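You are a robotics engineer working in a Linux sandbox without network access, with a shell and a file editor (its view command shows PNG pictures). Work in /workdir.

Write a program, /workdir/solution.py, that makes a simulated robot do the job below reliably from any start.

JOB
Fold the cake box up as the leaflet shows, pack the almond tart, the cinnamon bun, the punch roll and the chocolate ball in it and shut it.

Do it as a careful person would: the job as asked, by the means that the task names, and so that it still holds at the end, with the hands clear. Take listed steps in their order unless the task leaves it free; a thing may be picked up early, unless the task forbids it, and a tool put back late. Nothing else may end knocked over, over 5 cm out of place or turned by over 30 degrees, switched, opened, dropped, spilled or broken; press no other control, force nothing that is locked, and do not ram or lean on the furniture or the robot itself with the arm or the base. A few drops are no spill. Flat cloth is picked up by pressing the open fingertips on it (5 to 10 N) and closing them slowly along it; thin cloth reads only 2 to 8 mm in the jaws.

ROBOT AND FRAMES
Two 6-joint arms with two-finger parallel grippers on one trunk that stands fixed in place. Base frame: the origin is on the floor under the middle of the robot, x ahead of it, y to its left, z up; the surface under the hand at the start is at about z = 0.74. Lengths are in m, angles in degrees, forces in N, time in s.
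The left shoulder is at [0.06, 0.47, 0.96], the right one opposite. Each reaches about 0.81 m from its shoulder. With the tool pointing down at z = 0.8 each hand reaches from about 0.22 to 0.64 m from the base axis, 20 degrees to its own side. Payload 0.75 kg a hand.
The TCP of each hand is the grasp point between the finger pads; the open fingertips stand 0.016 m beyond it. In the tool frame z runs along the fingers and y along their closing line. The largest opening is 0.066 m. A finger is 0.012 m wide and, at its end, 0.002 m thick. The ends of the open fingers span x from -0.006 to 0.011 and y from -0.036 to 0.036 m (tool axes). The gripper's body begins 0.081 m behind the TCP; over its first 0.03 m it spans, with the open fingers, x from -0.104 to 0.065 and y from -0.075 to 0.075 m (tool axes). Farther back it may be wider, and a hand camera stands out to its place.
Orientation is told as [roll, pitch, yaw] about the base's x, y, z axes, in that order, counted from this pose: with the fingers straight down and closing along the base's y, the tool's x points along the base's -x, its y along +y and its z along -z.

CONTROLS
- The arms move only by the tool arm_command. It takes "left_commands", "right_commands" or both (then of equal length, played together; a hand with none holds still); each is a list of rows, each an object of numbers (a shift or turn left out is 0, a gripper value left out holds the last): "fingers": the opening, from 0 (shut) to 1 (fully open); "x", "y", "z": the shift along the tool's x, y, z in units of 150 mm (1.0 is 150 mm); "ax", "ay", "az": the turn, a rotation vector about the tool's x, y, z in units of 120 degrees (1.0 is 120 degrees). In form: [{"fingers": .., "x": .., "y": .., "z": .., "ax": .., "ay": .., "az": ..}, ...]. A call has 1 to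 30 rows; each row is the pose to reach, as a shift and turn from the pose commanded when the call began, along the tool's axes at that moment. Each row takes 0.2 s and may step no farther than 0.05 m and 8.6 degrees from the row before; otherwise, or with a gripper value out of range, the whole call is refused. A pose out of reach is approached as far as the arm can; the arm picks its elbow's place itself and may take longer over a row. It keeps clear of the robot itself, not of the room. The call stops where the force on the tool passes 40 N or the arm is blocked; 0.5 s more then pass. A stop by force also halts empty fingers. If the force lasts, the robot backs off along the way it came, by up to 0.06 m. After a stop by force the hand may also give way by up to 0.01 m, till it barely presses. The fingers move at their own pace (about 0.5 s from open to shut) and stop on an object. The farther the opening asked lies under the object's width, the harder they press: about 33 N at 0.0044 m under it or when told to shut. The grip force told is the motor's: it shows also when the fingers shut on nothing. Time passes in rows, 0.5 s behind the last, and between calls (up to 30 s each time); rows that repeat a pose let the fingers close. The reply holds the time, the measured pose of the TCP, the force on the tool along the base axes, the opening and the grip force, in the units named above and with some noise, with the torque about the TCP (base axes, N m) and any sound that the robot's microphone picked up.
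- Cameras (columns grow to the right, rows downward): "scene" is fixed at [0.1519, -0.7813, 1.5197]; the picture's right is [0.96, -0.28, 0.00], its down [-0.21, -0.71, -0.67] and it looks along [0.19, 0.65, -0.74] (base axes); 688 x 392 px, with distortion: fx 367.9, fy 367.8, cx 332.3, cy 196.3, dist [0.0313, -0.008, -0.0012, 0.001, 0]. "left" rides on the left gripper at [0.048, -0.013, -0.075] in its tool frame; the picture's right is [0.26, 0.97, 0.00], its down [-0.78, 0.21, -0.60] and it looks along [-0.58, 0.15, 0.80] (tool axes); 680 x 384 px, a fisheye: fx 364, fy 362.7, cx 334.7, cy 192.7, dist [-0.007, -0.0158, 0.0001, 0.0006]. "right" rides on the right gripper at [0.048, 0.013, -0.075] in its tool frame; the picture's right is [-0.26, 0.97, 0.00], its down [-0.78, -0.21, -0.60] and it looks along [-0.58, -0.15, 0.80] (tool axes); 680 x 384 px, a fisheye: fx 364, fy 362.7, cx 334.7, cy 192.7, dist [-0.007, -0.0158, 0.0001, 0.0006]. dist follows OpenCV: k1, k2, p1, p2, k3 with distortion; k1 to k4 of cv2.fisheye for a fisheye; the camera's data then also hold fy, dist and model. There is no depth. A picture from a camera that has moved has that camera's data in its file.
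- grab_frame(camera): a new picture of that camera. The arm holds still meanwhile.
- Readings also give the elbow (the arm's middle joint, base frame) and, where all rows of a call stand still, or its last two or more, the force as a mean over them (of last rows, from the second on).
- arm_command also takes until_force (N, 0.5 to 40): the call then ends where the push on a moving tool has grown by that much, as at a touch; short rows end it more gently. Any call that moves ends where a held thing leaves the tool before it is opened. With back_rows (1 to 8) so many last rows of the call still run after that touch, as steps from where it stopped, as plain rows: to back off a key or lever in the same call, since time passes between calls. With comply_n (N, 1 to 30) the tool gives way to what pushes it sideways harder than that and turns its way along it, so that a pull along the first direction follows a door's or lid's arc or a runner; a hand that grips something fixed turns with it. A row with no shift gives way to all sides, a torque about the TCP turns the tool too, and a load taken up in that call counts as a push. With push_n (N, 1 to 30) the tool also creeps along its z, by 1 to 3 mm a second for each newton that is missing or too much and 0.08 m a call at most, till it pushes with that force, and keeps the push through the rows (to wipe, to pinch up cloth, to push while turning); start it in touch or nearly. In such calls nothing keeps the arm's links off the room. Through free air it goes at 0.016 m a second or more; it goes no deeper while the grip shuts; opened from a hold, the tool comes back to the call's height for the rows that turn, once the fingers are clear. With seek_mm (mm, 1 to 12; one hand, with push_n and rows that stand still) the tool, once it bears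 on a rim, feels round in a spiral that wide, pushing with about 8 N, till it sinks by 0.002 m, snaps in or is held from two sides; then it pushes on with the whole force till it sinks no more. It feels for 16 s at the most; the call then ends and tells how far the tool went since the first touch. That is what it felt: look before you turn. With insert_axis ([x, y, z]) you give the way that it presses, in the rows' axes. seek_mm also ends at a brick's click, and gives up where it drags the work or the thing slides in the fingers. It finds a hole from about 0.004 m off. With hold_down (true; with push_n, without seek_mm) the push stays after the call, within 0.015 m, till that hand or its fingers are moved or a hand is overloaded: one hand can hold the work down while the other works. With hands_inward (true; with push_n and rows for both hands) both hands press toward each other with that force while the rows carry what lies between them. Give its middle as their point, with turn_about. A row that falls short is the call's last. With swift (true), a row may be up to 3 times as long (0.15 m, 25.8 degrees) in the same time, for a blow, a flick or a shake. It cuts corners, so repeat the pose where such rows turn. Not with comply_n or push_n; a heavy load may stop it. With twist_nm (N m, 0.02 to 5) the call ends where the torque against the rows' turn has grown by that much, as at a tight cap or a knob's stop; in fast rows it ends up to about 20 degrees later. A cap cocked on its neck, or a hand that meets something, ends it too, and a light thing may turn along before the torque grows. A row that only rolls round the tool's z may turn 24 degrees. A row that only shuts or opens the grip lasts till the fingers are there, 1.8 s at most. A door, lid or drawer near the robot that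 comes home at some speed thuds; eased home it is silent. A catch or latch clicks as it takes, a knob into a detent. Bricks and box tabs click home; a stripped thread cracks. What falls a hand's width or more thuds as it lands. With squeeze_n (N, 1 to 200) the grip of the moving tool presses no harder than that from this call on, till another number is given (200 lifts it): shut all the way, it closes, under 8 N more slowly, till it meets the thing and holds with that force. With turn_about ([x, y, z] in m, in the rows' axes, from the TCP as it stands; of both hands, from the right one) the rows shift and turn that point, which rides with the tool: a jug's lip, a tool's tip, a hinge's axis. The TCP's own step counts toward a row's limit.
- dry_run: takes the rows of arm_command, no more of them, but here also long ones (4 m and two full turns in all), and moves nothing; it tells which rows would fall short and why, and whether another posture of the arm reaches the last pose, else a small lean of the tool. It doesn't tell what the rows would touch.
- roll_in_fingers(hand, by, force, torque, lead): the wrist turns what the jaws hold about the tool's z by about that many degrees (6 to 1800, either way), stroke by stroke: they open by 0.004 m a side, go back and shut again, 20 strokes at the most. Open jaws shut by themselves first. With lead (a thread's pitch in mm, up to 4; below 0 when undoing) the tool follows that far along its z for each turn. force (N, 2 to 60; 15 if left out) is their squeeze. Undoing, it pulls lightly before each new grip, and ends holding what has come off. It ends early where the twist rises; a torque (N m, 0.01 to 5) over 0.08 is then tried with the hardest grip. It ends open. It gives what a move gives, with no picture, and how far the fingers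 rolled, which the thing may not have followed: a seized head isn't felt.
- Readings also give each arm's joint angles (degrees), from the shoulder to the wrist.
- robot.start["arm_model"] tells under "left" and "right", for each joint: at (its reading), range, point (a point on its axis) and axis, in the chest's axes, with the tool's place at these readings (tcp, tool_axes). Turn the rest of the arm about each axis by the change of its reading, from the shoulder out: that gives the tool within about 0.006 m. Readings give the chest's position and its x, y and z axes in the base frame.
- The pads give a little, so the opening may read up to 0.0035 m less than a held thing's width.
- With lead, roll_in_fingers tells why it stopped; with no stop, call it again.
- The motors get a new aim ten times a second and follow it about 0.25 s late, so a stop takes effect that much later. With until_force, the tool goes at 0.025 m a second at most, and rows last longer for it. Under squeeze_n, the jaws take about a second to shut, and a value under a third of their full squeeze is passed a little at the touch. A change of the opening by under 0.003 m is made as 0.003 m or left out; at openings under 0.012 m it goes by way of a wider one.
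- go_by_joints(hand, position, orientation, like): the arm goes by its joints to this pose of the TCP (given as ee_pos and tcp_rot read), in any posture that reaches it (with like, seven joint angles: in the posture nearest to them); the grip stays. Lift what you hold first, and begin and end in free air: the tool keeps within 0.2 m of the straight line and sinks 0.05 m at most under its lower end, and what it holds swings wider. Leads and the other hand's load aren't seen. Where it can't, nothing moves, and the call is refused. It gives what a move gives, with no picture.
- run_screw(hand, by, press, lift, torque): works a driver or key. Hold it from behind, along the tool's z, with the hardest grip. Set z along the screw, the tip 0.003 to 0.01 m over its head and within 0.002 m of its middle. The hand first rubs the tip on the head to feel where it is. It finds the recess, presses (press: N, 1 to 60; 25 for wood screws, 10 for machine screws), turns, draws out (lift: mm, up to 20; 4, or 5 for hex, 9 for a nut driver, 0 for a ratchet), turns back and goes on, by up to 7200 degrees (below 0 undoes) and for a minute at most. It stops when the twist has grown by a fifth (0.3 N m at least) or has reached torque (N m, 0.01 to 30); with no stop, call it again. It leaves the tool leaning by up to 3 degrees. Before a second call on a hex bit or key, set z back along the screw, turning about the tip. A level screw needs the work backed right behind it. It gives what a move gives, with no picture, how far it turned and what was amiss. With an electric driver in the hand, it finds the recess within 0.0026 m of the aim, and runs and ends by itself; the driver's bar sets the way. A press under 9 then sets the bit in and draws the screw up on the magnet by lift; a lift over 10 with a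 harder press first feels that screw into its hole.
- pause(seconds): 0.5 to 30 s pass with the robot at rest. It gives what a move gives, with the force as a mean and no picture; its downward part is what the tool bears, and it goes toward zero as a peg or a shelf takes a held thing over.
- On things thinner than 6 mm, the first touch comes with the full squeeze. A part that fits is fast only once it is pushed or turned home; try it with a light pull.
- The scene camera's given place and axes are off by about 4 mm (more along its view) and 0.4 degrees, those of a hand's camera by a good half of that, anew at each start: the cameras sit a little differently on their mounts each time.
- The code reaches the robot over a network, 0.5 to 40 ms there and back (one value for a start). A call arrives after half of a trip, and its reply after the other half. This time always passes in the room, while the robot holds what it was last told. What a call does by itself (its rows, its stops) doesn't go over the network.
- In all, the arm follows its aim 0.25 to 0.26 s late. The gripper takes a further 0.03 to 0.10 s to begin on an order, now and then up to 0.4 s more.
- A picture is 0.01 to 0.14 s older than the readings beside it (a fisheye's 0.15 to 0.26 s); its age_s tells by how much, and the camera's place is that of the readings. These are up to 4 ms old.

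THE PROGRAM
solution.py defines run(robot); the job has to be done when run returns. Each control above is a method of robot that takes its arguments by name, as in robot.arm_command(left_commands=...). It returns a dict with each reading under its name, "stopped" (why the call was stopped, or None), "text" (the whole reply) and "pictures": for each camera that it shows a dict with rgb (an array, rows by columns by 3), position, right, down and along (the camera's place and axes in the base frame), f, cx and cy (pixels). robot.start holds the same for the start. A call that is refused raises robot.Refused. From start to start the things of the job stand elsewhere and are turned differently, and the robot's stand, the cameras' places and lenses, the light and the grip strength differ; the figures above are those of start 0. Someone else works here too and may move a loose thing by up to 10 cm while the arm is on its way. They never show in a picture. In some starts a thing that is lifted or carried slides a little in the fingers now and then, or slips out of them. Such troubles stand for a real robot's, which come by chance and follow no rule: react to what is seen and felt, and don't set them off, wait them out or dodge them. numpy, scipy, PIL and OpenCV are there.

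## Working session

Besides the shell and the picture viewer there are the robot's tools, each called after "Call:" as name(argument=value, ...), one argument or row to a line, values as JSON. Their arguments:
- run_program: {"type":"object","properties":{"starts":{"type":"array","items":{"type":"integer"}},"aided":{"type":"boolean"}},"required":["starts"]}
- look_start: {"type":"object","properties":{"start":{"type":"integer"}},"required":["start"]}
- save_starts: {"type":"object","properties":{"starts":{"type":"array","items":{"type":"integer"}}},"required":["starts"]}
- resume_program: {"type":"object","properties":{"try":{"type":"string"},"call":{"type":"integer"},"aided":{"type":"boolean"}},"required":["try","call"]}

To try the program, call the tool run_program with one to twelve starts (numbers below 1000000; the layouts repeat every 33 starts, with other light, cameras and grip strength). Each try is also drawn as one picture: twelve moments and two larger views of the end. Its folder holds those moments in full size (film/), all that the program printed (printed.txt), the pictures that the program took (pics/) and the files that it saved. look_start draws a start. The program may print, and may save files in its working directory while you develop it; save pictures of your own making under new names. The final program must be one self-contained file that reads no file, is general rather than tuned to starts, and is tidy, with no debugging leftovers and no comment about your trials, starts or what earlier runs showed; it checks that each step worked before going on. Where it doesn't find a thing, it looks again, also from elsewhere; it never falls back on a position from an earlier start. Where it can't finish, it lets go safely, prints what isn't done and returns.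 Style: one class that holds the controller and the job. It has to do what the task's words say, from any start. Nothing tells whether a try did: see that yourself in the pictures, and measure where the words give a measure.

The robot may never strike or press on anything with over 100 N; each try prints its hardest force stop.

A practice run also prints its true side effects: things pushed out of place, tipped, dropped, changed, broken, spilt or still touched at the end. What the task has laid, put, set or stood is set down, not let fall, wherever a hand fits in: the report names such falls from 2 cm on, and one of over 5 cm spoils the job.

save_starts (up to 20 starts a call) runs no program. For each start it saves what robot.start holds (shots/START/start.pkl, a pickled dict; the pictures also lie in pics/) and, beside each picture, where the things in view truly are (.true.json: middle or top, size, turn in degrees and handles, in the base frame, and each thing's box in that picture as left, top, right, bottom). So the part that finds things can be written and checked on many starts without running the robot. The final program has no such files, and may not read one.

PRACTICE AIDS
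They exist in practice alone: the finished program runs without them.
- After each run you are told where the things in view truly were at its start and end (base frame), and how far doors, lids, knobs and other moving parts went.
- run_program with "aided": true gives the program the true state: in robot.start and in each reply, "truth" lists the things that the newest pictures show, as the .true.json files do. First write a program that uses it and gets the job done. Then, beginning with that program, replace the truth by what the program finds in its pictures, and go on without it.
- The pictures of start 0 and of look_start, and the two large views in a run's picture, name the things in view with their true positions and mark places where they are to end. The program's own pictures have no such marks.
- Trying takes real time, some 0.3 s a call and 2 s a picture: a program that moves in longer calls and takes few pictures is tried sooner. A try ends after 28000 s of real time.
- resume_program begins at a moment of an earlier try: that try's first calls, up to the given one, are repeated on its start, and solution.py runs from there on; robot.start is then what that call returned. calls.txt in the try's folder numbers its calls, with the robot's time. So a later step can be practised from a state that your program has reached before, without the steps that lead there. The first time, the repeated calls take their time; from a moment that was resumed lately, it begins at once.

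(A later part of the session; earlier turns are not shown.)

```bash
cd /workdir && sed -n 1,380p job.py
```

```text
from core import *

# For each flap that is lifted off the table: the creases it turns by, its width, and where along it to work.
FLAPS = {'side+': (['side+'], 52.1, 0), 'side-': (['side-'], 52.1, 0), 'inner': (['top', 'inner'], 53.0, 0),
         'wing+': (['wing+'], 44.0, -15), 'wing-': (['wing-'], 44.0, 15), 'flap': (['flap'], 45.4, 0)}
DEPTH = 15.0  # of a pinch over a panel's edge
# For each pastry: length, width, height, its place in the box and the opening at which the jaws hold it.
PASTRIES = {'almond tart': (59, 44, 24, (33, -33), 35), 'cinnamon bun': (54, 53, 26, (-29, 29), 46),
            'punch roll': (68, 25, 25, (37, 37), 21), 'chocolate ball': (39, 38, 32, (-38, -38), 35)}
SQUEEZE = 3.0
LOCKED = dict.fromkeys(('front', 'top', 'inner', 'ear+', 'ear-', 'side+', 'side-'), 89.5)
# How the back wall, the lid and its flap may stand while the box is being shut.
LID_DOWN = [(88, 92, 88), (87, 84, 92), (87, 64, 57), (87, 62, 38)]
LID_UP = [(70, 50, 45), (55, 55, 45), (45, 40, 45), (35, 15, 45), (20, 0, 45)]
# How the work is laid out on a table that stands square to the robot, and on one that stands at an angle:
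# the stations (x, y, yaw) where the arms reach each part of the box, the line (normal, distance) beyond which
# the pastries wait, and how far the right hand slants aside so that its wrist is never stretched straight.
SQUARE = {'sides': (388, -200, 180), 'ears': (360, -200, 180), 'front': (340, -135, 180), 'heels': (390, -130, 180),
          'lid': (390, -130, 180), 'far wing': (395, -55, 160), 'back': (340, -135, 180), 'packing': (360, 10, 180),
          'waiting': ((0, 1), 175), 'slant': 0}
OBLIQUE = {'sides': (385, -117, 135), 'ears': (351, -161, 135), 'front': (363, -49, 137), 'heels': (404, -8, 145),
           'lid': (460, -4, 144), 'far wing': (460, -4, 144), 'back': (400, 11, 153), 'packing': (400, 11, 153),
           'waiting': ((0.707, 0.707), 475), 'slant': 22}
# Views of the blank that calibrate a hand: where along it to look, the tool's yaw and tilt, and its height.
CALIBRATION = {'right': ((60, 0, (0, 10), 200), (-60, -50, (15, 0), 130), (-60, 50, (-15, -10), 110),
                         (40, 100, (0, -20), 150), (120, -95, (0, 0), 120), (0, 0, (10, 25), 120)),
               'left': ((-100, -60, (0, 0), 200), (-140, 0, (-20, 0), 130), (-150, -130, (-10, -15), 120),
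                        (-150, 50, (-25, 10), 140), (-160, -90, (0, 15), 110), (-130, -20, (-35, -10), 120))}


def family(name):
    """A panel and all that hang on it."""
    return [name] + [m for n in NAMES if PANELS[n][0] == name for m in family(n)]


def settled(angle):
    """Where a crease springs back to from a fold by this angle."""
    return max(0.0, 0.57 * (angle - 11))


def front_states(*states):
    """The creases' angles for each pair of the front wall's angle and the inner wall's fold."""
    return [{'front': front, 'top': fold / 2, 'inner': fold / 2} for front, fold in states]


def arc(start, end, step):
    return np.linspace(start, end, int(abs(end - start) / step) + 2)[1:]


class Job(Core):
    # ---- the box's frame

    def at(self, point):
        R, t = panel_frames(self.x)['floor']
        return t - EZ + R @ np.array(point, float)

    def along(self, direction):
        return turn(EZ, self.x[BOX + 2]) @ np.array(direction, float)

    def angle(self, *creases):
        return sum(self.x[CREASE[name]] for name in creases)

    def grip(self, hand):
        return self.reading[hand + '_gripper_force']

    # ---- looking at the box

    def locate(self, shot, shift=5.0, yaw=2.0, guesses=({},), doubt=4.0):
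        """Finds the box in a picture, starting from each guess of some creases' angles."""
        find_edges = self.box_edges(shot)
        self.loosen(shift, yaw)
        x, P, fits = self.x, self.P, []
        for guess in guesses:
            self.x, self.P = x.copy(), P.copy()
            for name, angle in guess.items():
                self.expect(name, angle, doubt)
            prior = self.P.copy()
            free = [BOX, BOX + 1, BOX + 2] + [CREASE[name] for name in guess]
            if len(guesses) > 1:
                self.fit(shot, find_edges, 5, free)
            fits.append((self.merit, self.x, prior))
        self.scores = [float(f[0]) for f in fits]  # DEV
        _, best, self.P = max(fits, key=lambda fit: fit[0])
        self.x = np.r_[x[:BOX], best[BOX:SHOT], x[SHOT:]]
        share = self.fit(shot, find_edges)
        self.seen(shot, share, guesses[0])  # DEV
        if share < 0.7:
            self.x, self.P = x, P
        return share >= 0.7

    def overlook(self, hand, target, R, height):
        """Takes the hand to where its camera has a place in view, leaning it as far as is needed to reach there."""
        shoulder = SHOULDER[hand]
        for lean in range(0, 50, 3):
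            axes = turn(unit(np.cross(target - shoulder, EZ)), lean) @ R
            p = np.r_[target[:2], TABLE] + axes @ [0.3, 0, -1] * height / -axes[2, 2]
            p[0] = max(p[0], 240)
            if stretch(hand, p, axes) < 580:
                with suppress(Stopped):
                    if abs(self.joints_for(hand, p, axes)[5]) < 170:
                        self.hover(hand, p, axes, height)
                        return True
                break
        return False

    def vantages(self, hand, target, R, height=170):
        """Takes the hand to one place after another from which its camera sees the target."""
        for higher, spin in ((0, 0), (0, 90), (0, -90), (50, 40), (50, -40), (0, 180), (30, 135), (30, -135)):
            if self.overlook(hand, target, turn(EZ, spin) @ R, height + higher):
                yield

    def seek(self, shot, reach, spin, guesses=({},), doubt=4.0):
        """Finds the box in a picture even if it lies far from where it is thought to be."""
        x = self.x.copy()
        spots = [self.spot_box(shot, reach, x[BOX + 2] + np.arange(-spin, spin + 1, 3), guess) for guess in guesses]
        self.x[BOX:BOX + 3], share = max(spots, key=lambda spot: spot[1])
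        self.log('seek', share, self.x[BOX:BOX + 3])  # DEV
        if share > 0.15 and self.locate(shot, 10, 3, guesses, doubt):
            return True
        self.x = x
        return False

    def inspect(self, target, R, shift=5.0, yaw=2.0, guesses=({},), doubt=4.0, hand='right', height=170):
        """Finds the box in a picture of a place on it, or failing that from elsewhere; returns the picture."""
        for k, _ in enumerate(self.vantages(hand, target, R, height)):
            shot = self.photo(hand)
            if self.locate(shot, shift * (1 + k), yaw * (1 + k), guesses, doubt) or k and self.seek(shot, 130, 42, guesses, doubt):
                return shot
        raise Trouble('the box is not found')

    def find_blank(self):
        """Finds the flat blank with the scene camera, or failing that with the right hand's."""
        self.x[BOX:BOX + 3] = 420, -80, 180
        for attempt, camera in enumerate(('scene', 'scene', 'right', 'right', 'right')):
            if attempt == 1:
                self.park('left')
                self.park('right')
            if camera == 'right':
                self.overlook(camera, np.array([400, 200 * attempt - 800, TABLE]), DOWN, 300)
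            if self.seek(self.photo(camera), 360, 180):
                return
        raise Trouble('the blank is not found')

    def calibrate(self, hand):
        """Learns where a hand and its camera truly are from pictures of its fingers and the blank."""
        shots = []
        for spot, yaw, tilt, height in CALIBRATION[hand] * 2:
            if len(shots) < 5 and self.overlook(hand, self.at([0, spot, 0]), turn([*tilt, 0]) @ turn(EZ, yaw) @ DOWN, height):
                shot = self.photo(hand)
                if len(shots) < 2:
                    self.fit_fingers(shot)
                if self.locate(shot, 0, 0) or self.seek(shot, 130, 42):
                    shots.append(shot)
        if len(shots) < 4:
            raise Trouble(f'the {hand} camera does not see the blank')

    # ---- simple moves

    def leaned(self, hand, p, R):
        """The pose, with the tool leaning toward the shoulder as far as is needed to reach it."""
        shoulder = SHOULDER[hand]
        for lean in range(0, 50, 3):
            axes = turn(unit(np.cross(p - shoulder, EZ)), lean) @ R
            if stretch(hand, p, axes) < 588:
                return p, axes
        raise Trouble('a place is out of reach')

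    def hover(self, hand, p, R, height=110.0, opening=66):
        """Rises clear of the box and goes over a place."""
        p0, R0 = self.tool(hand, self.goal[hand])
        if p0[2] < TABLE + 105 or self.gap[hand] != opening:
            above = self.leaned(hand, np.r_[p0[:2], max(p0[2], TABLE + 110)], R0)
            self.move(hand, [(*above, None), (*above, opening)], speed=40)
        q = self.joints_for(hand, *self.leaned(hand, np.r_[p[:2], TABLE + height], R))
        if abs(q - self.goal[hand]).max() > 0.5:
            self.jump(hand, q)

    def park(self, hand):
        """Takes a hand out of the other one's way."""
        q = solve(hand, np.array([300, -400 * SIDE[hand], TABLE + 310]), DOWN)
        p0, R0 = self.tool(hand, self.goal[hand])
        if p0[2] < TABLE + 150:
            self.move(hand, [(*self.leaned(hand, np.r_[p0[:2], TABLE + 160], R0), None)])
        if abs(q - self.goal[hand]).max() > 0.5:
            self.jump(hand, q)

    @staticmethod
    def upright(hand, p, across):
        """Axes of a tool that points down and closes along a direction, with the wrist turned least."""
        across = across * (1 if np.cross(p - SHOULDER[hand], across)[2] > 0 else -1)
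        return np.c_[np.cross(across, -EZ), across, -EZ]

    def stands_at(self, station):
        off = self.layout[station] - self.x[BOX:BOX + 3]
        return np.linalg.norm(off[:2]) < 10 and abs(wrap(off[2])) < 4

    def drag(self, place):
        """Slides the flat blank to (x, y) with the right hand's open fingertips pressed on its floor."""
        hand = 'right'
        self.survey()
        for _ in range(5):
            way = np.r_[place - self.x[BOX:BOX + 2], 0]
            if np.linalg.norm(way) < 14:
                return
            R = self.upright(hand, self.at([0, 0, 30]), self.along(EY))
            p = self.at([0, 0, 3.4]) - R @ TIP
            self.hover(hand, p, R)
            with suppress(Stopped):
                self.move(hand, [(p + 22 * EZ, R, 66), (p + 5 * EZ, R, 66)])
                self.move(hand, [(p, R, 66)], speed=3, press=16, wait=1)
                start = self.tool(hand)[0]
                self.move(hand, [(p + way + 4 * unit(way), R, 66)], speed=10, press=16, wait=1)
                self.x[BOX:BOX + 2] += (self.tool(hand)[0] - start)[:2]
                self.note('dragged')  # DEV
            p, R = self.tool(hand)
            self.move(hand, [(p + 6 * EZ, R, 66)], speed=4)
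            self.survey(shift=8, yaw=3)
        raise Trouble('the blank does not slide to its place')

    # ---- folding flaps that lie flat

    def crease(self, name):
        """The point on the table under a flap's crease where it is worked, and the way out over the flap."""
        creases, _, offset = FLAPS[name]
        parent, _, axis, _ = PANELS[creases[0]]
        R, t = panel_frames(self.x)[parent]
        point = np.mean([PANELS[c][1] for c in creases], 0) + offset * np.array(axis)
        return np.r_[(t + R @ [*point, 0])[:2], TABLE], unit(np.cross(EZ, R @ [*axis, 0]))

    def straddle(self, hand, origin, out, outer=False, pitch=0.0):
        """Poses with the fingers closing along `out`: the inner (or outer) fingertip at (u, z), rolled inward."""
        R0 = turn(out, pitch) @ self.upright(hand, origin + 60 * EZ, out)
        side = np.sign(R0[:, 1] @ out) * (1 if outer else -1)

        def pose(u, z, roll, span, opening=None):
            rolled = turn(np.cross(out, EZ), roll) @ R0
            tip = origin + u * out + z * EZ
            return tip - rolled @ (TIP + [0, side * span / 2, 0]), rolled, span if opening is None else opening
        return pose

    def stance(self, name):
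        """Poses with one fingertip `inset` behind a flap's crease and the other beyond the flap."""
        pose = self.straddle('right', *self.crease(name), pitch=self.layout['slant'] * (name == 'inner'))
        return lambda inset, z, *rest: pose(-inset, z + 3.4, *rest)

    def softness(self, hand):
        """How far a newton lifts the tool."""
        q = self.goal[hand]
        return chain(hand, q + servo_error(hand, q, 1)[0] - servo_error(hand, q)[0])[0][2] - chain(hand, q)[0][2]

    def bear_down(self, hand, pose, force):
        """Comes down onto a pose and presses there until the arm reads this force."""
        self.move(hand, [pose], speed=3, press=0.8 * force, wait=1)
        for _ in range(3):
            missing = force - self.reading[hand + '_contact_force'][2]
            if abs(missing) < 2.5:
                break
            self.move(hand, [pose], press=min(self.press[hand] + 1.2 * missing, 55), steady=True, wait=1)

    def push(self, hand, pose, force, tolerance=1.5):
        """Goes to a pose against a springy load of about this force, pressing more or less until it is there."""
        self.move(hand, [pose], speed=6, spin=4, jaws=4, press=force, wait=1)
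        for _ in range(3):
            high = self.tool(hand)[0][2] - pose[0][2]
            if abs(high) < tolerance or self.press[hand] > force + 12:
                return
            self.move(hand, [pose], press=self.press[hand] + np.clip(high / self.softness(hand), -5, 5), steady=True, wait=1)

    def set_tips(self, pose, inset, span, force, drop):
        """Sets the inner fingertip on the card and the outer one `drop` lower; returns the roll for that."""
        asked = 0.7 * drop
        roll = -np.degrees(asked / span)
        self.move('right', [pose(inset, 25, roll, span), pose(inset, 4, roll, span)])
        self.trim('right')
        self.bear_down('right', pose(inset, 0, roll, span), force)
        for _ in range(3):
            tilt = self.tool('right')[1][2, 1] * np.sign(pose(inset, 0, -10, span)[1][2, 1])
            missing = drop - tilt * self.opening('right')
            if missing < 0.25 or asked > drop + 0.6:
                break
            asked += missing + 0.1
            roll = -np.degrees(asked / span)
            self.pressed(pose(inset, 0, roll, span), force, wait=1)
        return roll

    def pressed(self, pose, force=None, **options):
        """Moves the right hand on while it presses, easing or adding to the press toward a force."""
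        missing = 0 if force is None else np.clip(force - self.reading['right_contact_force'][2], -14, 3)
        self.move('right', [pose], press=self.press['right'] + missing, steady=True, **options)

    def take_off(self, hand, opening):
        """Eases the press, opens the fingers about the lower one and draws them away along their length."""
        for _ in range(3):
            p, R = self.tool(hand)
            eased = [(p, R, None)] if self.press[hand] > 5 else []
            p = p + 3 * EZ + R[:, 1] * np.clip(R[2, 1] / 0.4, -1, 1) * max(opening - self.opening(hand), 0) / 2
            with suppress(Stopped):
                away = self.leaned(hand, p + 25 * EZ - 50 * R[:, 2], R)
                return self.move(hand, [*eased, (p, R, opening), (p, R, opening), (*away, opening)])
        raise Trouble('a hand is stuck')

    def straighten(self, hand):
        """Opens the fingers and turns the hand upright, both about the lower fingertip, and then lifts it."""
        for _ in range(3):
            p, R = self.tool(hand)
            low = -np.clip(R[2, 1] / 0.15, -1, 1)
            tip = p + R @ (TIP + [0, low * self.opening(hand) / 2, 0]) + 4 * EZ
            upright = turn(0.8 * np.degrees(np.cross(R[:, 2], -EZ))) @ R
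            poses = [(tip + rise * EZ - axes @ (TIP + [0, low * 33, 0]), axes, 66)
                     for rise, axes in ((0, R), (0, R), (3, upright), (60, upright))]
            with suppress(Stopped):
                return self.move(hand, poses[:3] + [(*self.leaned(hand, *poses[3][:2]), 66)])
        raise Trouble('a hand is stuck')

    def follow_tips(self, name):
        """Takes the crease to lie just beyond the inner fingertip, which drags the blank a little."""
        p, R = self.tool('right')
        crease, out = self.crease(name)
        tip = min((p + R @ (TIP + [0, s * self.opening('right') / 2, 0]) - crease) @ out for s in (1, -1))
        self.x[BOX:BOX + 2] += np.clip(tip + 6, -8, 8) * out[:2]

    def roll_up(self, pose, inset, squeeze):
        """Rolls the hand about its inner fingertip and back, so that the outer one lifts the edge that it bears on.

        The hand draws inward as it rolls, which makes the table's friction help to hold the card.
        """
        shut = self.opening('right') - 12
        for roll in (14, 26, 36, 45):
            self.pressed(pose(inset + roll / 6, 0, roll, self.opening('right') - 1, shut), 23, spin=4, squeeze_n=squeeze)
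            self.note('rolled', name=self.doing)  # DEV
        self.pressed(pose(inset + 7, 0, 44, self.opening('right') + 5), 12, squeeze_n=200)
        self.pressed(pose(inset + 6, 0, 40, 66), jaws=7)
        self.pressed(pose(inset + 5, 0, 12, 66), 10)

    def prise(self, name, attempt):
        """Lifts a flat flap: its edge is squeezed toward a fingertip behind the crease, and the hand rolls."""
        width, inset = FLAPS[name][1], 7.5
        self.hover('right', *self.stance(name)(inset, 0, 0, 55)[:2], 70)
        self.locate(self.photo('right'), 1, 0.3)
        pose = self.stance(name)
        roll = self.set_tips(pose, inset, width + inset + 4, 26, (1.6, 2.0, 1.2)[attempt % 3])
        self.note('down', name=name)  # DEV
        span, squeeze = width + inset - 1.5, width + inset - 3.5
        for _ in range(3):
            self.pressed(pose(inset, 0, roll, span, squeeze), wait=1)
            self.note('squeeze', name=name)  # DEV
            if self.grip('right') > 6:
                break
            squeeze -= 3.1
        self.roll_up(pose, inset, 8)

    def lever(self, name):
        """Folds a flap whose edge stands off the table: closes on it as far as it gives way, then rolls."""
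        creases, width, _ = FLAPS[name]
        pose, inset, angle = self.stance(name), 5 + 4 * len(creases), self.angle(*creases)
        self.hover('right', *pose(inset, 0, 0, 55)[:2])
        span = width * np.cos(np.radians(angle)) + inset
        self.set_tips(pose, inset, min(66, span + 6), 24, 0)
        self.note('down', name=name)  # DEV
        span += 1
        while span > 0.66 * width + inset and self.grip('right') < 5:
            span -= 3.2
            self.pressed(pose(inset, 0, 0, span + 0.5, span), wait=1)
            self.note('closed', name=name)  # DEV
        if self.grip('right') >= 5:
            return self.roll_up(pose, inset, 5.5)
        self.pressed(pose(inset, 0, 0, inset + 3), jaws=3.5, wait=1)
        self.note('slid', name=name)  # DEV
        # The lid's flap is folded no farther than it has to be, since its spring holds the lid shut.
        for roll, force in ((14, 22), (27, 20), (3, 19)) if name == 'flap' else ((22, 22), (45, 19), (3, 19)):
            self.pressed(pose(inset, 0, roll, inset + 3 - roll / 15), force)
            self.note('rolled', name=name)  # DEV
        self.pressed(pose(inset, 0, 0, 45), jaws=10)

    def lift_flap(self, name):
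        creases, width, _ = FLAPS[name]
        self.doing = name  # DEV
        angles, failed = [self.angle(*creases)], 0
        for attempt in range(10):
            guesses = [{crease: angle / len(creases) for crease in creases} for angle in angles]
```

```bash
cd /workdir && sed -n 380,760p job.py
```

```text
            guesses = [{crease: angle / len(creases) for crease in creases} for angle in angles]
            self.inspect(*self.stance(name)(7, 0, 0, 55)[:2], guesses=guesses, doubt=6 / len(creases))
            angle, angles = self.angle(*creases), range(0, 73, 12)
            if angle > min(52, 62 - 2 * attempt):
                return
            with suppress(Stopped):
                if angle < 9:
                    failed += 1
                    self.prise(name, failed - 1)
                else:
                    self.lever(name)
            self.follow_tips(name)
            self.straighten('right')
        raise Trouble(f'the {name} does not come up')

    # ---- folding flaps that stand

    def held(self, hand, name, spot, toward, end, offset=0.0, signs=(1, -1)):
        """Poses of a hand that pinches a panel at a spot, with its fingers along `toward`.

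        Their share runs from 0, the box as it is, to 1, with the entries of the state that `end` gives as (from, to).
        """
        x, z = self.x.copy(), np.r_[toward, 0.0]

        def grasp(sign):
            def pose(share, back=0.0, opening=0.0, lift=0.0, lag=0.0):
                for i, (first, last) in end.items():
                    x[i] = first + share * (last - first)
                R, t = panel_frames(x)[name]
                # With lag the hand turns back about the outer fingertip, and opens to leave the edge room.
                axes = R @ turn([*PANELS[name][2], 0], -lag) @ np.c_[np.cross(sign * EZ, z), sign * EZ, z]
                gap = lag and 3 + 34 * np.sin(np.radians(lag))
                tip = t + R @ (np.r_[spot, -1 if lag else offset] - back * z) + lift * EZ
                return tip - axes @ (TIP - [0, sign * gap / 2, 0]), axes, opening + gap
            return pose

        def twist(pose):
            joints = [self.joints_for(hand, *pose(share)[:2]) for share in np.linspace(0, 1, 8)]
            return np.inf if any(q is None for q in joints) else abs(np.unwrap([q[5] for q in joints], period=360)).max()
        best = min(map(grasp, signs), key=twist)
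        if twist(best) > 172:
            raise Trouble('a place is out of reach')
        return best

    def pinch(self, hand, pose, gap):
        self.hover(hand, *pose(0, 60)[:2])
        self.move(hand, [pose(0, 40, gap), pose(0, 0, gap)])
        self.trim(hand, 1.5, 2)
        self.move(hand, [pose(0)], wait=2, squeeze_n=200)
        self.note('pinched', hand)  # DEV
        if not 0.35 < self.opening(hand) < 9:
            raise Stopped('the fingers have not got the card')

    def bend(self, name, spot, toward, start, most, gap, deepest=None, tilt=0.0):
        """Pinches a standing panel and turns it past upright, so that it springs back to about upright.

        Where the table stops the hand, the outer fingertip alone presses the panel on to `deepest`.
        A tilt presses the box's far edge on the table, which keeps the box from turning along.
        Returns whether the fingers had the panel.
        """
        turned = self.held('right', name, spot, toward, {CREASE[name]: (start, most)})
        corner, tilted, press, done = self.at([*PANELS[name][1], 0]), turn(self.along(EX), tilt), 0 if tilt else 3, False

        def pose(angle, **options):
            p, R, opening = turned((angle - start) / (most - start), **options)
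            return corner + tilted @ (p - corner) + 0.5 * abs(tilt) * EZ, tilted @ R, opening
        with suppress(Stopped):
            self.pinch('right', turned, gap)
            self.move('right', [pose(angle) for angle in [start, *arc(start, most, 6.2)]], spin=7, press=press)
            self.note('bent')  # DEV
            if deepest:
                lag = deepest - np.interp(deepest, (160, 170), (97, 90))
                slack = [pose(most + 4, lag=12), pose(most + 14, lag=35), pose(deepest - 7, lag=lag - 8)]
                self.move('right', slack[:1], press=12, jaws=3.1)
                self.note('slack')  # DEV
                self.move('right', slack[1:], speed=6, spin=5, press=12, jaws=3.1)
                self.note('lagged')  # DEV
                self.push('right', pose(deepest, lag=lag), 12)
                self.note(f'flat {self.press["right"]:.0f}')  # DEV
                self.move('right', slack[::-1], speed=6, spin=5, press=10, jaws=3.1)
                self.move('right', [pose(most - 3)], press=press, wait=1)
                self.note('again')  # DEV
            rest = settled(deepest or most)
            self.move('right', [*map(pose, arc(most - 3, rest, 6.2)), turned((rest - start) / (most - start))], spin=7, press=press)
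            done = True
        self.take_off('right', 24)
        return done

    def fold_wall(self, name, deepest=163, least=81):
        """Folds a side or a wing up from flat, so that it stands at the least angle or more."""
        _, point, axis, _ = PANELS[name]
        out = np.array([-axis[1], axis[0]])
        spot = point + FLAPS[name][2] * np.array(axis) + (FLAPS[name][1] - DEPTH) * out
        self.lift_flap(name)
        for attempt in range(4):
            self.bend(name, spot, -out, max(self.angle(name), 77), 135, 44, deepest + 2 * attempt)
            guesses = [{name: angle, **dict.fromkeys(family(name)[1:], ears)} for angle, ears in ((86, -25), (81, -8), (70, 0))]
            self.inspect(*self.stance(name)(45, 0, 0, 0)[:2], guesses=guesses, doubt=8)
            if self.angle(name) > least - attempt:
                return
        raise Trouble(f'the {name} does not stay up')

    def fold_ear(self, name):
        """Turns an ear of a standing side inward."""
        sx, sy = np.sign(PANELS[name][1])
        angles, bent = (-35, -10), False
        for _ in range(5):
            p = self.at([75 * sx, 90 * sy, 0])
            R = self.upright('right', p + 100 * EZ, self.along([0.8 * sy, 0.6 * sx, 0]))
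            self.inspect(p, R, 8, 4, [{name: angle} for angle in angles], 10)
            if bent and self.angle(name) > 66:
                return
            start = max(self.angle(name), -15)
            bent = self.bend(name, (119.5 * sx, 120 * sy), (-sx, 0), start, 162, 50, tilt=3 * sy)
            angles = (80, 60, 35) if bent else (80, 55, 25, -10, -35)
        raise Trouble(f'the {name} does not stay in')

    def carry(self, station, name='side-'):
        """Takes the box to a station: the right hand by a standing side, or the left by the locked front."""
        hand = 'left' if name == 'front' else 'right'
        for _ in range(4):
            if self.stands_at(station):
                return
            origin, place = self.x[BOX:BOX + 3].copy(), np.array(self.layout[station], float)
            place[2] = origin[2] + wrap(place[2] - origin[2])
            end = {BOX + i: (origin[i], place[i]) for i in range(3)}
            if name == 'front':
                self.park('right')
                pose = self.held(hand, name, (30, -124), (0, 1), end, offset=2.3)
            else:
                s, stands = np.sign(PANELS[name][1][0]), np.clip(self.angle(name), 82, 89)
                pose = self.held(hand, name, (119 * s, 40), (-s, 0), {**end, CREASE[name]: (stands, stands)})
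            with suppress(Stopped):
                self.pinch(hand, pose, 30)
                self.move(hand, [pose(share, lift=3) for share in np.linspace(0, 1, 4)] + [pose(1)], speed=15, spin=4, wait=1)
                self.x[BOX:BOX + 3] = place
                self.note('carried', hand)  # DEV
            self.take_off(hand, 24)
            self.park('left')
            self.survey()
        raise Trouble('the box does not come to its place')

    def survey(self, middle=70, **options):
        p = self.at([0, middle, 0])
        self.inspect(p, self.upright('right', p + 100 * EZ, self.along(EY)), **options)

    # ---- the front wall

    def hold_floor(self, hand, lean, offset=22):
        """Presses the box's floor with one hand, which leans to its own side to leave room for the other."""
        s = SIDE[hand]
        R = turn(self.along(EX), -s * lean) @ np.c_[self.along(-s * EY), self.along(-s * EX), -EZ]
        p = self.at([0, offset * s, 5]) - R @ TIP
        self.hover(hand, p, R, 130)
        self.move(hand, [(p + 20 * EZ, R, 66), (p + 5 * EZ, R, 66)])
        self.bear_down(hand, (p, R, 66), 20)

    def raise_front(self):
        """Lifts the front wall by the inner wall, which leaves both of them standing off the table."""
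        guesses = ({},)
        for _ in range(5):
            p = self.at([0, -110, 0])
            self.inspect(p, self.upright('left', p + 100 * EZ, self.along(EY)), guesses=guesses, doubt=5, hand='left')
            front, fold = self.angle('front'), self.angle('top', 'inner')
            if front > 22:
                return
            end = {CREASE['front']: (front, 80), CREASE['top']: (fold / 2, 6), CREASE['inner']: (fold / 2, 6)}
            pose = self.held('left', 'inner', (20, -176), (0, 1), end)
            with suppress(Stopped):
                self.pinch('left', pose, 36)
                self.move('left', [pose(share) for share in arc(0, 1, 0.1)], wait=1)
                self.note('raised', 'left')  # DEV
                self.move('left', [pose(share) for share in arc(1, 0.5, 0.1)])
            self.take_off('left', 30)
            guesses = front_states((36, 42), (20, 42), (2, 50))
        raise Trouble('the front wall does not come up')

    def roll_front(self):
        """One left fingertip rolls the inner wall over the ears and down, while the other backs the front wall."""
        origin, out, x = self.at([30, -87.1, 0]), self.along(-EY), self.x.copy()

        def pose(front, fold, depth, back=0.0, shut=False):
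            x[[CREASE['front'], CREASE['top'], CREASE['inner']]] = front, fold / 2, fold / 2
            R, t = panel_frames(x)['inner']
            tip = t + R @ [0, -143.9 - depth, -1 - back] - origin
            lean = min(48, 180 - front - fold / 2)
            slope, wall = np.radians([lean, front])
            span = ((tip[2] - 1) * np.cos(wall) - tip @ out * np.sin(wall) + 2.5) / np.sin(wall + slope)
            span = max(span, 36) if front < 70 else span
            # Toward the end the hand leans aside, to leave room for the other.
            straddle = self.straddle('left', origin, out, pitch=-np.interp(fold, (125, 178), (0, 20)))
            return straddle(tip @ out, tip[2], -lean, span, 0 if shut else span)
        start = self.angle('front'), self.angle('top', 'inner'), 21
        self.hover('left', *pose(*start, 25)[:2], 130)
        self.move('left', [pose(*start, 25)])
        for front, fold, depth in (start, (60, 60, 22), (80, 66, 23), (88, 76, 24), (89, 100, 26), (89, 125, 28), (89, 150, 28),
                                   (89, 165, 23), (90, 178, 17)):
            self.push('left', pose(max(front, start[0]), max(fold, start[1]), depth), 3 if 70 < fold < 160 else 0)
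            self.note(f'sleeve {fold:.0f} press {self.press["left"]:.0f}', 'left')  # DEV
        # Tabs that catch on the floor are drawn up over it.
        for depth, force in ((16, 0), (14, -8), (12, -14)):
            self.move('left', [pose(90, 180, depth, shut=True)], wait=2, press=force, squeeze_n=18)
            self.note('shut', 'left')  # DEV
            if 3 < self.opening('left') < 7:
                return self.move('left', [pose(90, 180, depth + 1, shut=True)], wait=1, press=7, squeeze_n=6)
        raise Stopped('the inner wall is not down')

    def lock_front(self, clicks):
        """Presses on the wall's top with the back of a right finger, until the count of clicks is reached."""
        pose = self.straddle('right', self.at([-45, -84, 0]), self.along(-EY))
        self.take_off('right', 66)
        self.hover('right', *pose(-60, 0, 66, 0)[:2], opening=0)
        self.move('right', [pose(15, 85, 66, 0), pose(15, 67, 66, 0)], speed=15)
        self.trim('right', 1.5, 1)
        with suppress(Stopped):
            for force in (14, 21, 27, 32):
                if self.clicks < clicks:
                    self.bear_down('right', pose(15, 58, 66, 0), force)
                    self.note(f'ridge {self.grip("left")}')  # DEV
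        self.move('right', [pose(15, 62, 66, 0), pose(10, 80, 66, 0), pose(-80, 115, 66, 0)])

    def fold_front(self):
        """Stands the front wall up and locks the inner wall, while the right hand holds the box down."""
        stance = (22, 48) if self.layout['slant'] else (35, 22)
        for _ in range(5):
            clicks = self.clicks + 2
            with suppress(Stopped):
                self.hold_floor('right', *stance)
                self.raise_front()
                self.roll_front()
                if self.clicks < clicks:
                    self.lock_front(clicks)
            if self.clicks < clicks and not self.press['right']:
                self.hold_floor('right', *stance)
            self.take_off('left', 66 if self.clicks < clicks else 30)
            self.note('off', 'left')  # DEV
            self.park('left')
            self.take_off('right', 66)
            self.survey(0, guesses=[LOCKED, *front_states((75, 150), (60, 120), (50, 100), (36, 60), (36, 42))], doubt=5)
            if self.angle('front') > 82 and self.angle('top', 'inner') > 165:
                for name, angle in LOCKED.items():
                    self.expect(name, angle, 0.5)
                return
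        raise Trouble('the front wall does not lock')

    def sweep_heel(self, name):
        """One right fingertip sweeps a heel round, until the fingers press it against its side; it springs back square."""
        s = np.sign(PANELS[name][1][0])

        def pose(u, v, span, z=37):
            return self.straddle('right', self.at([83.5 * s, 81 + v, 0]), self.along(s * EX), pitch=-15 * s)(u, z, 0, span)
        way = [pose(-12, 27, 37), pose(-25, 15, 37), pose(-29, 0, 36), pose(-27, -14, 30), pose(-18, -25, 20)]
        self.hover('right', *pose(38, 29, 14)[:2], opening=14)
        self.move('right', [pose(38, 29, 14, 60), pose(38, 29, 14)])
        self.move('right', [pose(10, 29, 37), *way], speed=7, jaws=5, wait=1, squeeze_n=12)
        self.note('swept')  # DEV
        self.move('right', [pose(-1, -28, 0)], speed=3, jaws=5, wait=3)
        self.note('crimped')  # DEV
        if 3 < self.opening('right') < 9:
            self.expect(name, 92, 2)
        self.move('right', way[:1:-1] + [pose(-29, 8, 36), pose(-29, 10, 36, 75)], speed=8, jaws=8, squeeze_n=200)
        self.note('freed')  # DEV

    def fold_heels(self):
        """Turns both heels in, while the left hand holds the box down."""
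        heels = ['heel+', 'heel-']
        for _ in range(4):
            with suppress(Stopped):
                self.hold_floor('left', 35)
                for name in heels:
                    self.sweep_heel(name)
            self.take_off('right', 40)
            self.take_off('left', 66)
            self.park('left')
            self.survey()
            heels = [name for name in heels if self.angle(name) < 80]
            if not heels:
                return
        raise Trouble('the heels do not stay in')

    # ---- the lid

    def lift_lid(self):
        """Lifts the lid by a wing as far toward upright as the arm reaches, and lets it sink; returns that angle."""
        for most in (92, 86, 80, 76, 72):
            with suppress(Trouble):
                pose = self.held('right', 'wing-', (-109, 232), unit([1, -1]), {CREASE['back']: (self.angle('back'), most)}, signs=(-1,))
                if stretch('right', *pose(1)[:2]) < 597:
                    break
        else:
            raise Trouble('the lid is out of reach')
        self.pinch('right', pose, 30)
        self.move('right', [pose(share) for share in arc(0, 1, 0.07)], wait=1)
        self.note('raised')  # DEV
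        self.move('right', [pose(share) for share in arc(1, 0.5, 0.07)], wait=1)
        self.note('lowered')  # DEV
        return most

    def raise_lid(self):
        """Folds the back wall upright, while the left hand holds the box down; the lid's weight then tips it back."""
        for _ in range(5):
            upright = False
            with suppress(Stopped):
                self.hold_floor('left', 28)
                self.note('held', 'left')  # DEV
                if self.angle('back') < 7:
                    upright = self.lift_lid() > 88
                else:
                    self.stand_lid(14)
                    self.move('right', [self.behind_lid(angle, 0) for angle in arc(96, 18, 6)], speed=15, wait=1)
                    upright = True
            self.take_off('right', max(30, self.gap['right']))
            self.take_off('left', 66)
            self.park('left')
            self.survey(guesses=[{'back': back, 'lid': -1} for back in (20, 32, 10, 0)])
            if upright and self.angle('back') > 10:
                return
        raise Trouble('the back wall does not come up')

    def lid_point(self, wall, lid, flap, name, y):
        """Where (Y, Z) in the box's frame the outer face of the lid or its flap lies at these angles."""
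        x = np.zeros(SIZE)
        x[[CREASE['back'], CREASE['lid'], CREASE['flap']]] = wall, lid, flap
        R, t = panel_frames(x)[name]
        return (t + R @ [0, y, -1])[1:] - [0, TABLE]

    def behind_lid(self, wall, lid, reach=21, lean=0, span=66):
        """The right hand's pose with one fingertip behind the lid, `reach` from its end, and the other before it."""
        straddle = self.straddle('right', self.at([0, 0, 0]), self.along(EY), outer=True, pitch=-self.layout['slant'])
        if wall + lid >= 90:
            return straddle(*self.lid_point(wall, lid, 0, 'lid', 307 - reach), -lean, span)
        lean = np.clip(0.7 * (70 - wall - lid), 0, 35)
        return straddle(*(self.lid_point(wall, lid, 0, 'lid', 307) - (reach + lean / 4) * turn(EZ, lean)[1::-1, 0]), -lean, span)

    def stand_lid(self, over):
        """One right fingertip gets under the lid's end and pushes it upright and this far over."""
        wall, lid = self.angle('back'), self.angle('lid')
        p, R, _ = self.behind_lid(wall, lid)
        p = p + 12 * unit(self.along(EY) - R[:, 2] * (R[:, 2] @ self.along(EY)))
        p[2] = max(p[2], TABLE + 42)
        self.hover('right', p - 90 * R[:, 2], R, p[2] - TABLE + 90)
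        self.move('right', [(p, R, 66)])
        self.note('forked')  # DEV
        self.move('right', [self.behind_lid(angle, lid) for angle in arc(wall, 90, 6)], speed=15, wait=1)
        self.note('upright')  # DEV
        self.move('right', [self.behind_lid(90, angle, 20, angle) for angle in arc(max(lid, 0), over, 5)], speed=12, wait=1)
        self.note('over')  # DEV

    def lower_lid(self):
        """The right hand pushes the lid over and hands it to the left."""
        # The other finger passes over the flap's edge before the hand slides back along the lid.
        self.stand_lid(45)
        self.move('right', [self.behind_lid(90, 45 + 21 * share, 20 + 64 * share, 45, 66 - 50 * share ** 2)
                            for share in arc(0, 1, 0.1)], speed=10, jaws=8, wait=1)
        self.note('66')  # DEV
        self.expect('back', 90, 2)
        self.take_lid(66)
        p, R = self.tool('right')
        self.move('right', [(p + 15 * EZ, R, None)])

    def on_lid(self, lid, reach, lean, span):
        """The left hand's pose with one fingertip on the lid, `reach` from its end, and the other toward the flap."""
        straddle = self.straddle('left', self.at([0, 0, 0]), self.along(EY), outer=True)
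        return straddle(*self.lid_point(87, lid, 0, 'lid', 307 - reach), lean, span)

    def take_lid(self, lid):
        """The left hand comes down on the lid's end, with one fingertip on each side of the flap's crease."""
        p, R, span = self.on_lid(lid - 6, 20, 12, 46)
        self.hover('left', p - 30 * self.along(EY), R, p[2] - TABLE + 40, span)
        self.move('left', [self.on_lid(angle, 20, 12, span) for angle in (lid - 6, *arc(lid - 6, 72, 6))], speed=12, wait=1)
        self.note('taken', 'left')  # DEV

    def front_box(self):
        """One left fingertip stands before the box, so that it cannot slide away from the right hand."""
        pose = self.straddle('left', self.at([0, 0, 0]), self.along(-EY))
        self.hover('left', *pose(160, 0, -55, 16)[:2], opening=16)
        self.move('left', [pose(120, 38, -55, 16), pose(91, 38, -55, 16)], speed=15)
        self.note('fronted', 'left')  # DEV

    def back_box(self):
        """One right fingertip pushes the back wall upright, and the other keeps the lid from rising."""
```

```bash
cd /workdir && sed -n 760,1124p job.py
```

```text
        """One right fingertip pushes the back wall upright, and the other keeps the lid from rising."""
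        pose = self.straddle('right', self.at([0, 0, 0]), self.along(EY), outer=True, pitch=-self.layout['slant'])
        behind = 105 + 52 * np.cos(np.radians(self.angle('back')))
        if self.in_box(self.tool('right')[0])[1] > 150:
            self.hover('right', *pose(behind + 60, 0, -65, 64)[:2], 130)
        self.move('right', [pose(behind + 10, 70, -65, 64), pose(behind, 37, -65, 64)])
        self.move('right', [pose(89, 37, -65, 64), pose(89, 37, -41, 64)], speed=6, spin=4, wait=1)
        self.trim('right', 1.5, 2)
        self.note('backed')  # DEV

    def tuck_flap(self, most):
        """The left fingers fold the flap under the lid by this much and put it in behind the front."""
        def pose(lid, fold, reach, touch):
            across = self.lid_point(87, lid, 0, 'lid', 307 - reach) - self.lid_point(87, lid, fold, 'flap', 307 + touch)
            return self.on_lid(lid, reach, np.degrees(np.arctan2(across[1], across[0])), np.linalg.norm(across))
        for share in arc(0, 1, 0.26):
            self.move('left', [pose(72, 53 + share * (most - 53), 20 + 24 * share, 32 - 5 * share)], speed=4, spin=4, jaws=3.1, wait=1)
            self.note('tucking', 'left')  # DEV
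            if self.grip('left') > 10:
                raise Stopped('the flap does not fold')
        self.trim('left')
        self.note('tucked', 'left')  # DEV
        self.move('left', [pose(80, most - 2, 44, 26)], speed=3, wait=1)
        self.note('entered', 'left')  # DEV
        self.move('left', [self.on_lid(81, 36, 12, 66), self.on_lid(85, 34, 8, 66)], speed=4, spin=4, jaws=7, wait=1)
        self.note('freed', 'left')  # DEV

    def press_lid(self):
        """One left fingertip presses the lid home; returns whether it has got there."""
        self.hover('left', *self.on_lid(80, 31, 5, 66)[:2], 150)
        self.move('left', [self.on_lid(78, 31, 5, 66)])
        for lid, force in ((88, 2), (91, 4), (91, 9)):
            pose = self.on_lid(lid, 31, 5, 66)
            self.move('left', [pose], speed=5, spin=4, press=force, wait=1)
            self.note(f'home {lid} {self.tool("left")[0][2] - pose[0][2]:.1f}', 'left')  # DEV
            if lid > 90 and self.tool('left')[0][2] < pose[0][2] + 2:
                return True
        return False

    def leave_lid(self, hand):
        """Draws a hand away along its fingers, slowly since the lid may follow, and lifts it."""
        p, R = self.tool(hand)
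        if p[2] < TABLE + 215:
            p = p - 70 * R[:, 2]
            with suppress(Stopped):
                self.move(hand, [(*self.leaned(hand, p, R), 66)], speed=10)
                self.move(hand, [(*self.leaned(hand, np.r_[(p - 50 * R[:, 2])[:2], max(p[2], TABLE + 200)], R), None)])

    def see_lid(self, states):
        """Finds from the front how the lid stands; returns whether it stays down, as only its flap tucked in makes it."""
        guesses = [dict(zip(('back', 'lid', 'flap'), state)) for state in states]
        shot = self.inspect(self.at([0, -70, 0]), turn(EZ, self.x[BOX + 2] + 90) @ DOWN, guesses=guesses, doubt=6, hand='left', height=250)
        shown = max(self.spot_pastry(shot, name, self.at([*PASTRIES[name][3], 0]), 15)[1] for name in PASTRIES)
        self.log('shown', shown)  # DEV
        return self.angle('back') > 82 and self.angle('back', 'lid') > 165 and shown < 0.5

    def shut_lid(self):
        """Brings the lid down and tucks its flap in; returns whether it has then been pressed home."""
        if self.angle('back', 'lid') < 70:
            self.lower_lid()
        else:
            self.front_box()
        self.back_box()
        for most in (108, 112, 116, 112):
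            self.leave_lid('left')
            if self.see_lid(LID_DOWN):
                return self.press_lid()
            with suppress(Stopped):
                self.take_lid(min(self.angle('back', 'lid') - 87, 72))
                self.tuck_flap(most)
        return False

    # ---- the pastries

    def scan(self, x, yaw):
        """Sweeps the table with the hand cameras for the missing pastries and for free room."""
        scores = {name: 0.55 for name in PASTRIES if name not in self.places}
        for y in (330, 190, 50, -80, -220):
            hand, other = HANDS[::1 if y > 0 else -1]
            if y < 0 and min(scores.values(), default=1) > 0.7:
                break
            self.park(other)
            if self.overlook(hand, np.array([x, y, TABLE]), turn(EZ, yaw * SIDE[hand]) @ DOWN, 260):
                shot = self.photo(hand)
                self.bare = np.maximum(self.bare, self.colours(shot, MAP_CORNER, MAP_SHAPE, MAP_STEP, 0)['bare'])
                for name in scores:
                    place, score = self.spot_pastry(shot, name, np.array([460, y]), 265)
                    if score > scores[name]:
                        scores[name], self.places[name] = score, place
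        for name in scores.keys() & self.places.keys():
            cv2.circle(self.bare, np.int32(np.round((self.places[name][:2] - MAP_CORNER) / MAP_STEP))[::-1].tolist(), 4, 1, -1)
        self.log('scan', {n[:5]: (round(v, 2), self.places.get(n)) for n, v in scores.items()})  # DEV

    def look_at(self, name):
        """Looks closely at where a pastry was last seen; returns the hand that has found it there, if any."""
        for _ in range(3):
            target = np.r_[self.places[name][:2], TABLE]
            hand, other = HANDS[::1 if stretch('left', target) < max(690, stretch('right', target)) else -1]
            self.park(other)
            for _ in self.vantages(hand, target, turn(EZ, (90 if target[0] < 300 else 30) * SIDE[hand]) @ DOWN):
                shot = self.photo(hand)
                place, score = self.spot_pastry(shot, name, target, 30)
                self.seen_pastry(shot, name, place, score)  # DEV
                if score > 0.55 and abs(place[:2] - target[:2]).max() < 22:
                    self.places[name] = place
                    return hand
                place, score = self.spot_pastry(shot, name, target, 140)
                if score > 0.65:
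                    self.places[name] = place
                    break
            else:
                return None
        return None

    def find(self, name):
        """Finds a pastry, searching the table if it is not where it was; returns the hand that is best placed for it."""
        for sweep in (None, (400, 90), (480, 40), (320, 110)):
            if sweep:
                self.places.pop(name, None)
                self.scan(*sweep)
            hand = name in self.places and self.look_at(name)
            if hand:
                return hand
        raise Trouble(f'the {name} is not found')

    def room(self, point, but):
        """How far a point lies from the box's walls, once they stand, and from all pastries but one."""
        gaps = [np.linalg.norm(point[:2] - place[:2]) - PASTRIES[name][0] / 2 for name, place in self.places.items() if name != but]
        if self.angle('front') > 45:
            gaps.append(abs(abs(self.in_box(point)).max() - 83) - 8)
        return min(gaps, default=200)

    def in_box(self, point):
        return (point[:2] - self.x[BOX:BOX + 2]) @ turn(EZ, self.x[BOX + 2])[:2, :2]

    def in_the_way(self, point, margin=0.0):
        """How far a point lies inside the room that the work needs."""
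        normal, distance = self.layout['waiting']
        card = np.linalg.norm(self.in_box(point) - EDGE_PLACE[:, :2], axis=1).min() if self.angle('front') < 45 else np.inf
        return np.maximum(np.array([distance - point[:2] @ normal, 265 - point[0], 50 - card]) + margin, 0).sum()

    def grasps(self, hand, name, shift=0.0):
        """The ways to grip a pastry across its width and shift it, as (cost, TCP, axes, opening), the best first."""
        length, width, height = PASTRIES[name][:3]
        centre, is_round, found = np.r_[self.places[name][:2], TABLE + height / 2], length < width + 5, []
        outward = np.cross(unit(np.r_[(centre - SHOULDER[hand])[:2], 0]), EZ)
        for spin in range(0, 360, 20) if is_round else (55, 70, 90, 110, 125, 235, 250, 270, 290, 305):
            across = turn(EZ, self.places[name][2] + spin) @ EX
            for lean in range(0, 46, 3):
                R = turn(EY if centre[0] < 270 else outward, lean) @ np.c_[np.cross(across, -EZ), across, -EZ]
                slant = abs(R[2, 1])
                gap = min(66, width + np.clip(30 - 55 * slant, 10, 22))
                depth = (height / 2 - 4 + 3 * slant - gap / 2 * slant) / -R[2, 2]
                p = centre - R @ (TIP - depth * EZ)
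                if stretch(hand, p + shift, R) < 585 and self.reaches(hand, p, R):
                    room = min(self.room(centre + s * (gap / 2 + 9) * across, name) for s in (1, -1))
                    cost = 80 * slant + 0.5 * lean + 4 * max(20 - room, 0) + (0 if is_round else abs(spin % 180 - 90)) \
                        + 0.05 * abs(self.joints_for(hand, p, R)[5]) + 100 * (R[2, 0] > 0.6)
                    found.append((cost, p, R, gap))
                    break
        return sorted(found, key=lambda grasp: grasp[0])

    def take(self, hand, name, p, R, gap):
        """Makes sure that a pastry is still there, and closes the fingers gently on it."""
        self.hover(hand, p + 90 * R[:, 2] / R[2, 2], R)
        self.move(hand, [(p + 45 * R[:, 2] / R[2, 2], R, gap)])
        shot, place = self.photo(hand), self.places[name][:2].copy()
        seen, score = self.spot_pastry(shot, name, place, 30)
        self.seen_pastry(shot, name, seen, score)  # DEV
        # The hand's shadow may hide it; then it counts as there once it has been found in the same place again.
        if (score < 0.35 or np.linalg.norm(seen[:2] - place) > 12) and np.linalg.norm(place - self.doubted) > 5:
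            self.doubted = place
            return False
        self.doubted = np.zeros(2)
        self.move(hand, [(p - 6 * R[:, 2], R, gap), (p, R, gap)], wait=1)
        self.trim(hand, 2, 1)
        gap = PASTRIES[name][4]
        for wait in (9, 2, 2, 2, 2):
            before = self.opening(hand)
            self.move(hand, [(p, R, gap)], steady=True, wait=wait, squeeze_n=SQUEEZE)
            self.note('gripped', hand)  # DEV
            if before - self.opening(hand) < 1:
                if self.grip(hand) > 0.4 * SQUEEZE:
                    break
                gap -= 3.1
        return self.holds(hand)

    def transfer(self, hand, name, grasp, way, spot):
        """Carries a pastry along (TCP, axes) poses and sets it down at the last, which puts it at `spot`."""
        try:
            if self.take(hand, name, *grasp):
                for poses, speed, place in ((way[:1], 25, self.places[name]), (way[1:-1], 25, spot), (way[-1:], 5, spot)):
                    self.move(hand, [(*pose, None) for pose in poses], speed=speed, wait=1, again=0)
                    self.note('carrying', hand)  # DEV
                    if not self.holds(hand):
                        break
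                    self.places[name][:2] = place[:2]
        except Stopped:
            here, R = self.tool(hand)
            self.places[name][:2] = here[:2]
            if self.holds(hand) and here[2] > way[-1][0][2] + 8:
                with suppress(Stopped):
                    self.move(hand, [(np.r_[here[:2], way[-1][0][2]], R, PASTRIES[name][4])], speed=8, wait=1)
        p, R = self.tool(hand, self.goal[hand])
        gap = min(66, max(self.opening(hand), PASTRIES[name][1]) + 8)
        self.move(hand, [(p, R, gap)], steady=True, wait=2)
        self.move(hand, [(p - 30 * R[:, 2], R, gap), (*self.leaned(hand, p - 30 * R[:, 2] + 60 * EZ, R), gap)], squeeze_n=200)

    def holds(self, hand):
        return self.opening(hand) > 10 and self.grip(hand) > 0.2 * SQUEEZE

    def set_aside(self, hand, name, attempt):
        """The left hand moves a pastry to free room among the waiting ones; the right brings it to the left."""
        centre = self.places[name][:2].copy()

        def cost(spot):
            return (10 if hand == 'left' else 0.5) * self.in_the_way(spot, 25) + 0.5 * np.linalg.norm(spot - centre) \
                + 2 * max(stretch('left', spot), 565) + 2 * max(stretch(hand, spot), 575)
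        free = cv2.erode(filled(self.bare, 2), np.ones((7, 7)), borderValue=0) > 0.5
        spots = [spot for spot in MAP_CORNER + MAP_STEP * np.argwhere(free) if self.room(spot, name) > 58 and stretch(hand, spot) < 700]
        for spot in sorted(spots, key=cost)[:60:6]:
            shift = np.r_[spot - centre, 1]
            grasps = self.grasps(hand, name, shift)
            for _, p, R, gap in grasps[attempt:] + grasps[:attempt]:
                if self.reaches(hand, p + shift, R):
                    self.log('aside', name, hand, centre, spot, R[2], gap)  # DEV
                    way = [(p + 40 * EZ, R)] + [(p + shift + rise * EZ, R) for rise in (40, 8, 0)]
                    return self.transfer(hand, name, (p, R, gap), way, spot)
        raise Trouble(f'there is no room for the {name} within reach')

    def stow(self, name):
        """Sets a pastry into its corner of the box, with the fingers closing along the diagonal."""
        corner = np.array([*PASTRIES[name][3], 0])
        centre, spot, plans = np.r_[self.places[name][:2], TABLE], self.at(corner), []
        for cost, p, R, gap in self.grasps('left', name):
            for across in (self.along(corner), self.along(-corner)):
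                spin = wrap(np.degrees(np.arctan2(across[1], across[0]) - np.arctan2(R[1, 1], R[0, 1])))
                end, axes = spot + turn(EZ, spin) @ (p - centre) + 3 * EZ, turn(EZ, spin) @ R
                first, last = self.joints_for('left', p, R), self.joints_for('left', end + 62 * EZ, axes)
                if last is not None and abs(last[5]) < 165 and abs(last[5] - first[5]) < 170:
                    plans.append((cost + 0.1 * abs(spin), p, R, gap, end, axes))
        if not plans:
            raise Trouble('the box is out of reach')
        _, p, R, gap, end, axes = min(plans, key=lambda plan: plan[0])
        # The pastry stays low until it nears the box's wall.
        middle = self.at([0, 0, 0])
        near = p + max(0, 1 - 170 / np.linalg.norm((p - middle)[:2])) * np.r_[(middle - p)[:2], 0]
        way = [(p + 40 * EZ, R), (near + 40 * EZ, R), (near + 66 * EZ, R), (near + 66 * EZ, R), (end + 63 * EZ, axes),
               (end + 8 * EZ, axes), (end, axes)]
        self.transfer('left', name, (p, R, gap), way, spot)

    def clear_away(self, name):
        """Brings a pastry to where it waits for the box."""
        for attempt in range(6):
            hand = self.find(name)
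            if not self.in_the_way(self.places[name]) and stretch('left', self.places[name][:2]) < 690:
                return
            self.set_aside(hand, name, attempt // 2)
        raise Trouble(f'the {name} stays in the way')

    def pack(self, name):
        for attempt in range(7):
            if abs(self.in_box(self.places[name])).max() > 80:
                self.park('right')
                self.inspect(self.at([0, -20, 0]), turn(EZ, -30) @ DOWN, hand='left')
            hand = self.find(name)
            place = self.in_box(self.places[name])
            if np.linalg.norm(place - PASTRIES[name][3]) < 20:
                return
            far = stretch('left', self.places[name][:2]) > 615 and attempt < 3
            if abs(place).max() > 80 and (far or hand == 'right' or self.in_the_way(self.places[name], -25)):
                self.set_aside(hand, name, attempt // 2)
            else:
                self.stow(name)
        raise Trouble(f'the {name} does not get into the box')

    # ---- the job

    def prepare(self):
        self.find_blank()
        for hand, other in (HANDS[::-1], HANDS):
            self.park(other)
            self.calibrate(hand)
        self.scan(400, 90)
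        # A table that stands at an angle leaves a gap in front of the left arm.
        self.layout = SQUARE if self.bare[5:14, 28:40].mean() > 0.3 else OBLIQUE
        self.log('layout', self.bare[5:14, 28:40].mean())  # DEV
        for name in PASTRIES:
            self.clear_away(name)
        self.park('left')
        x, y, yaw = self.layout['sides']
        self.drag(np.array([x - 0.6 * max(wrap(self.x[BOX + 2] - yaw), 0), np.clip(self.x[BOX + 1], y - 50, y)]))

    def fold_sides(self):
        self.fold_wall('side+')
        self.carry('sides', 'side+')
        self.fold_wall('side-')

    def fold_front_ears(self):
        self.carry('ears')
        self.fold_ear('ear+')
        self.fold_ear('ear-')

    def fold_front_walls(self):
        self.lift_flap('inner')
        self.carry('front')
        self.fold_front()

    def fold_back_ears(self):
        self.carry('heels')
        self.fold_heels()

    def fold_lid_flaps(self):
        self.carry('lid')
        self.lift_flap('flap')
        self.fold_wall('wing+', 173, 87)
        self.carry('far wing')
        self.fold_wall('wing-', 173, 87)

    def fold_back_wall(self):
        self.carry('back', 'front')
        self.raise_lid()

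    def pack_pastries(self):
        self.carry('packing', 'front')
        for name in PASTRIES:
            self.pack(name)

    def shut_box(self):
        self.park('left')
        self.survey()
        for _ in range(3):
            home = False
            with suppress(Stopped):
                home = self.shut_lid()
            for hand in HANDS:
                self.leave_lid(hand)
                self.park(hand)
            self.call('pause', seconds=10)
            if self.see_lid(LID_DOWN + LID_UP) and home:
                return
        raise Trouble('the lid does not stay shut')

    def steps(self):
        return [self.prepare, self.fold_sides, self.fold_front_ears, self.fold_front_walls, self.fold_back_ears,
                self.fold_lid_flaps, self.fold_back_wall, self.pack_pastries, self.shut_box]

    def withdraw(self):
        """Lets go of whatever the hands touch and takes them away."""
        for hand in HANDS:
            with suppress(Trouble):
                if self.tool(hand)[0][2] < TABLE + 150:
                    self.take_off(hand, 66)
            with suppress(Trouble):
                self.park(hand)

    def run(self):
        steps = self.steps()
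        try:
            while steps:
                steps[0]()
                steps.pop(0)
        except Trouble as trouble:
            print(f'Stopped because {trouble}. Not done:', ', '.join(step.__name__.replace('_', ' ') for step in steps))
        self.withdraw()
```

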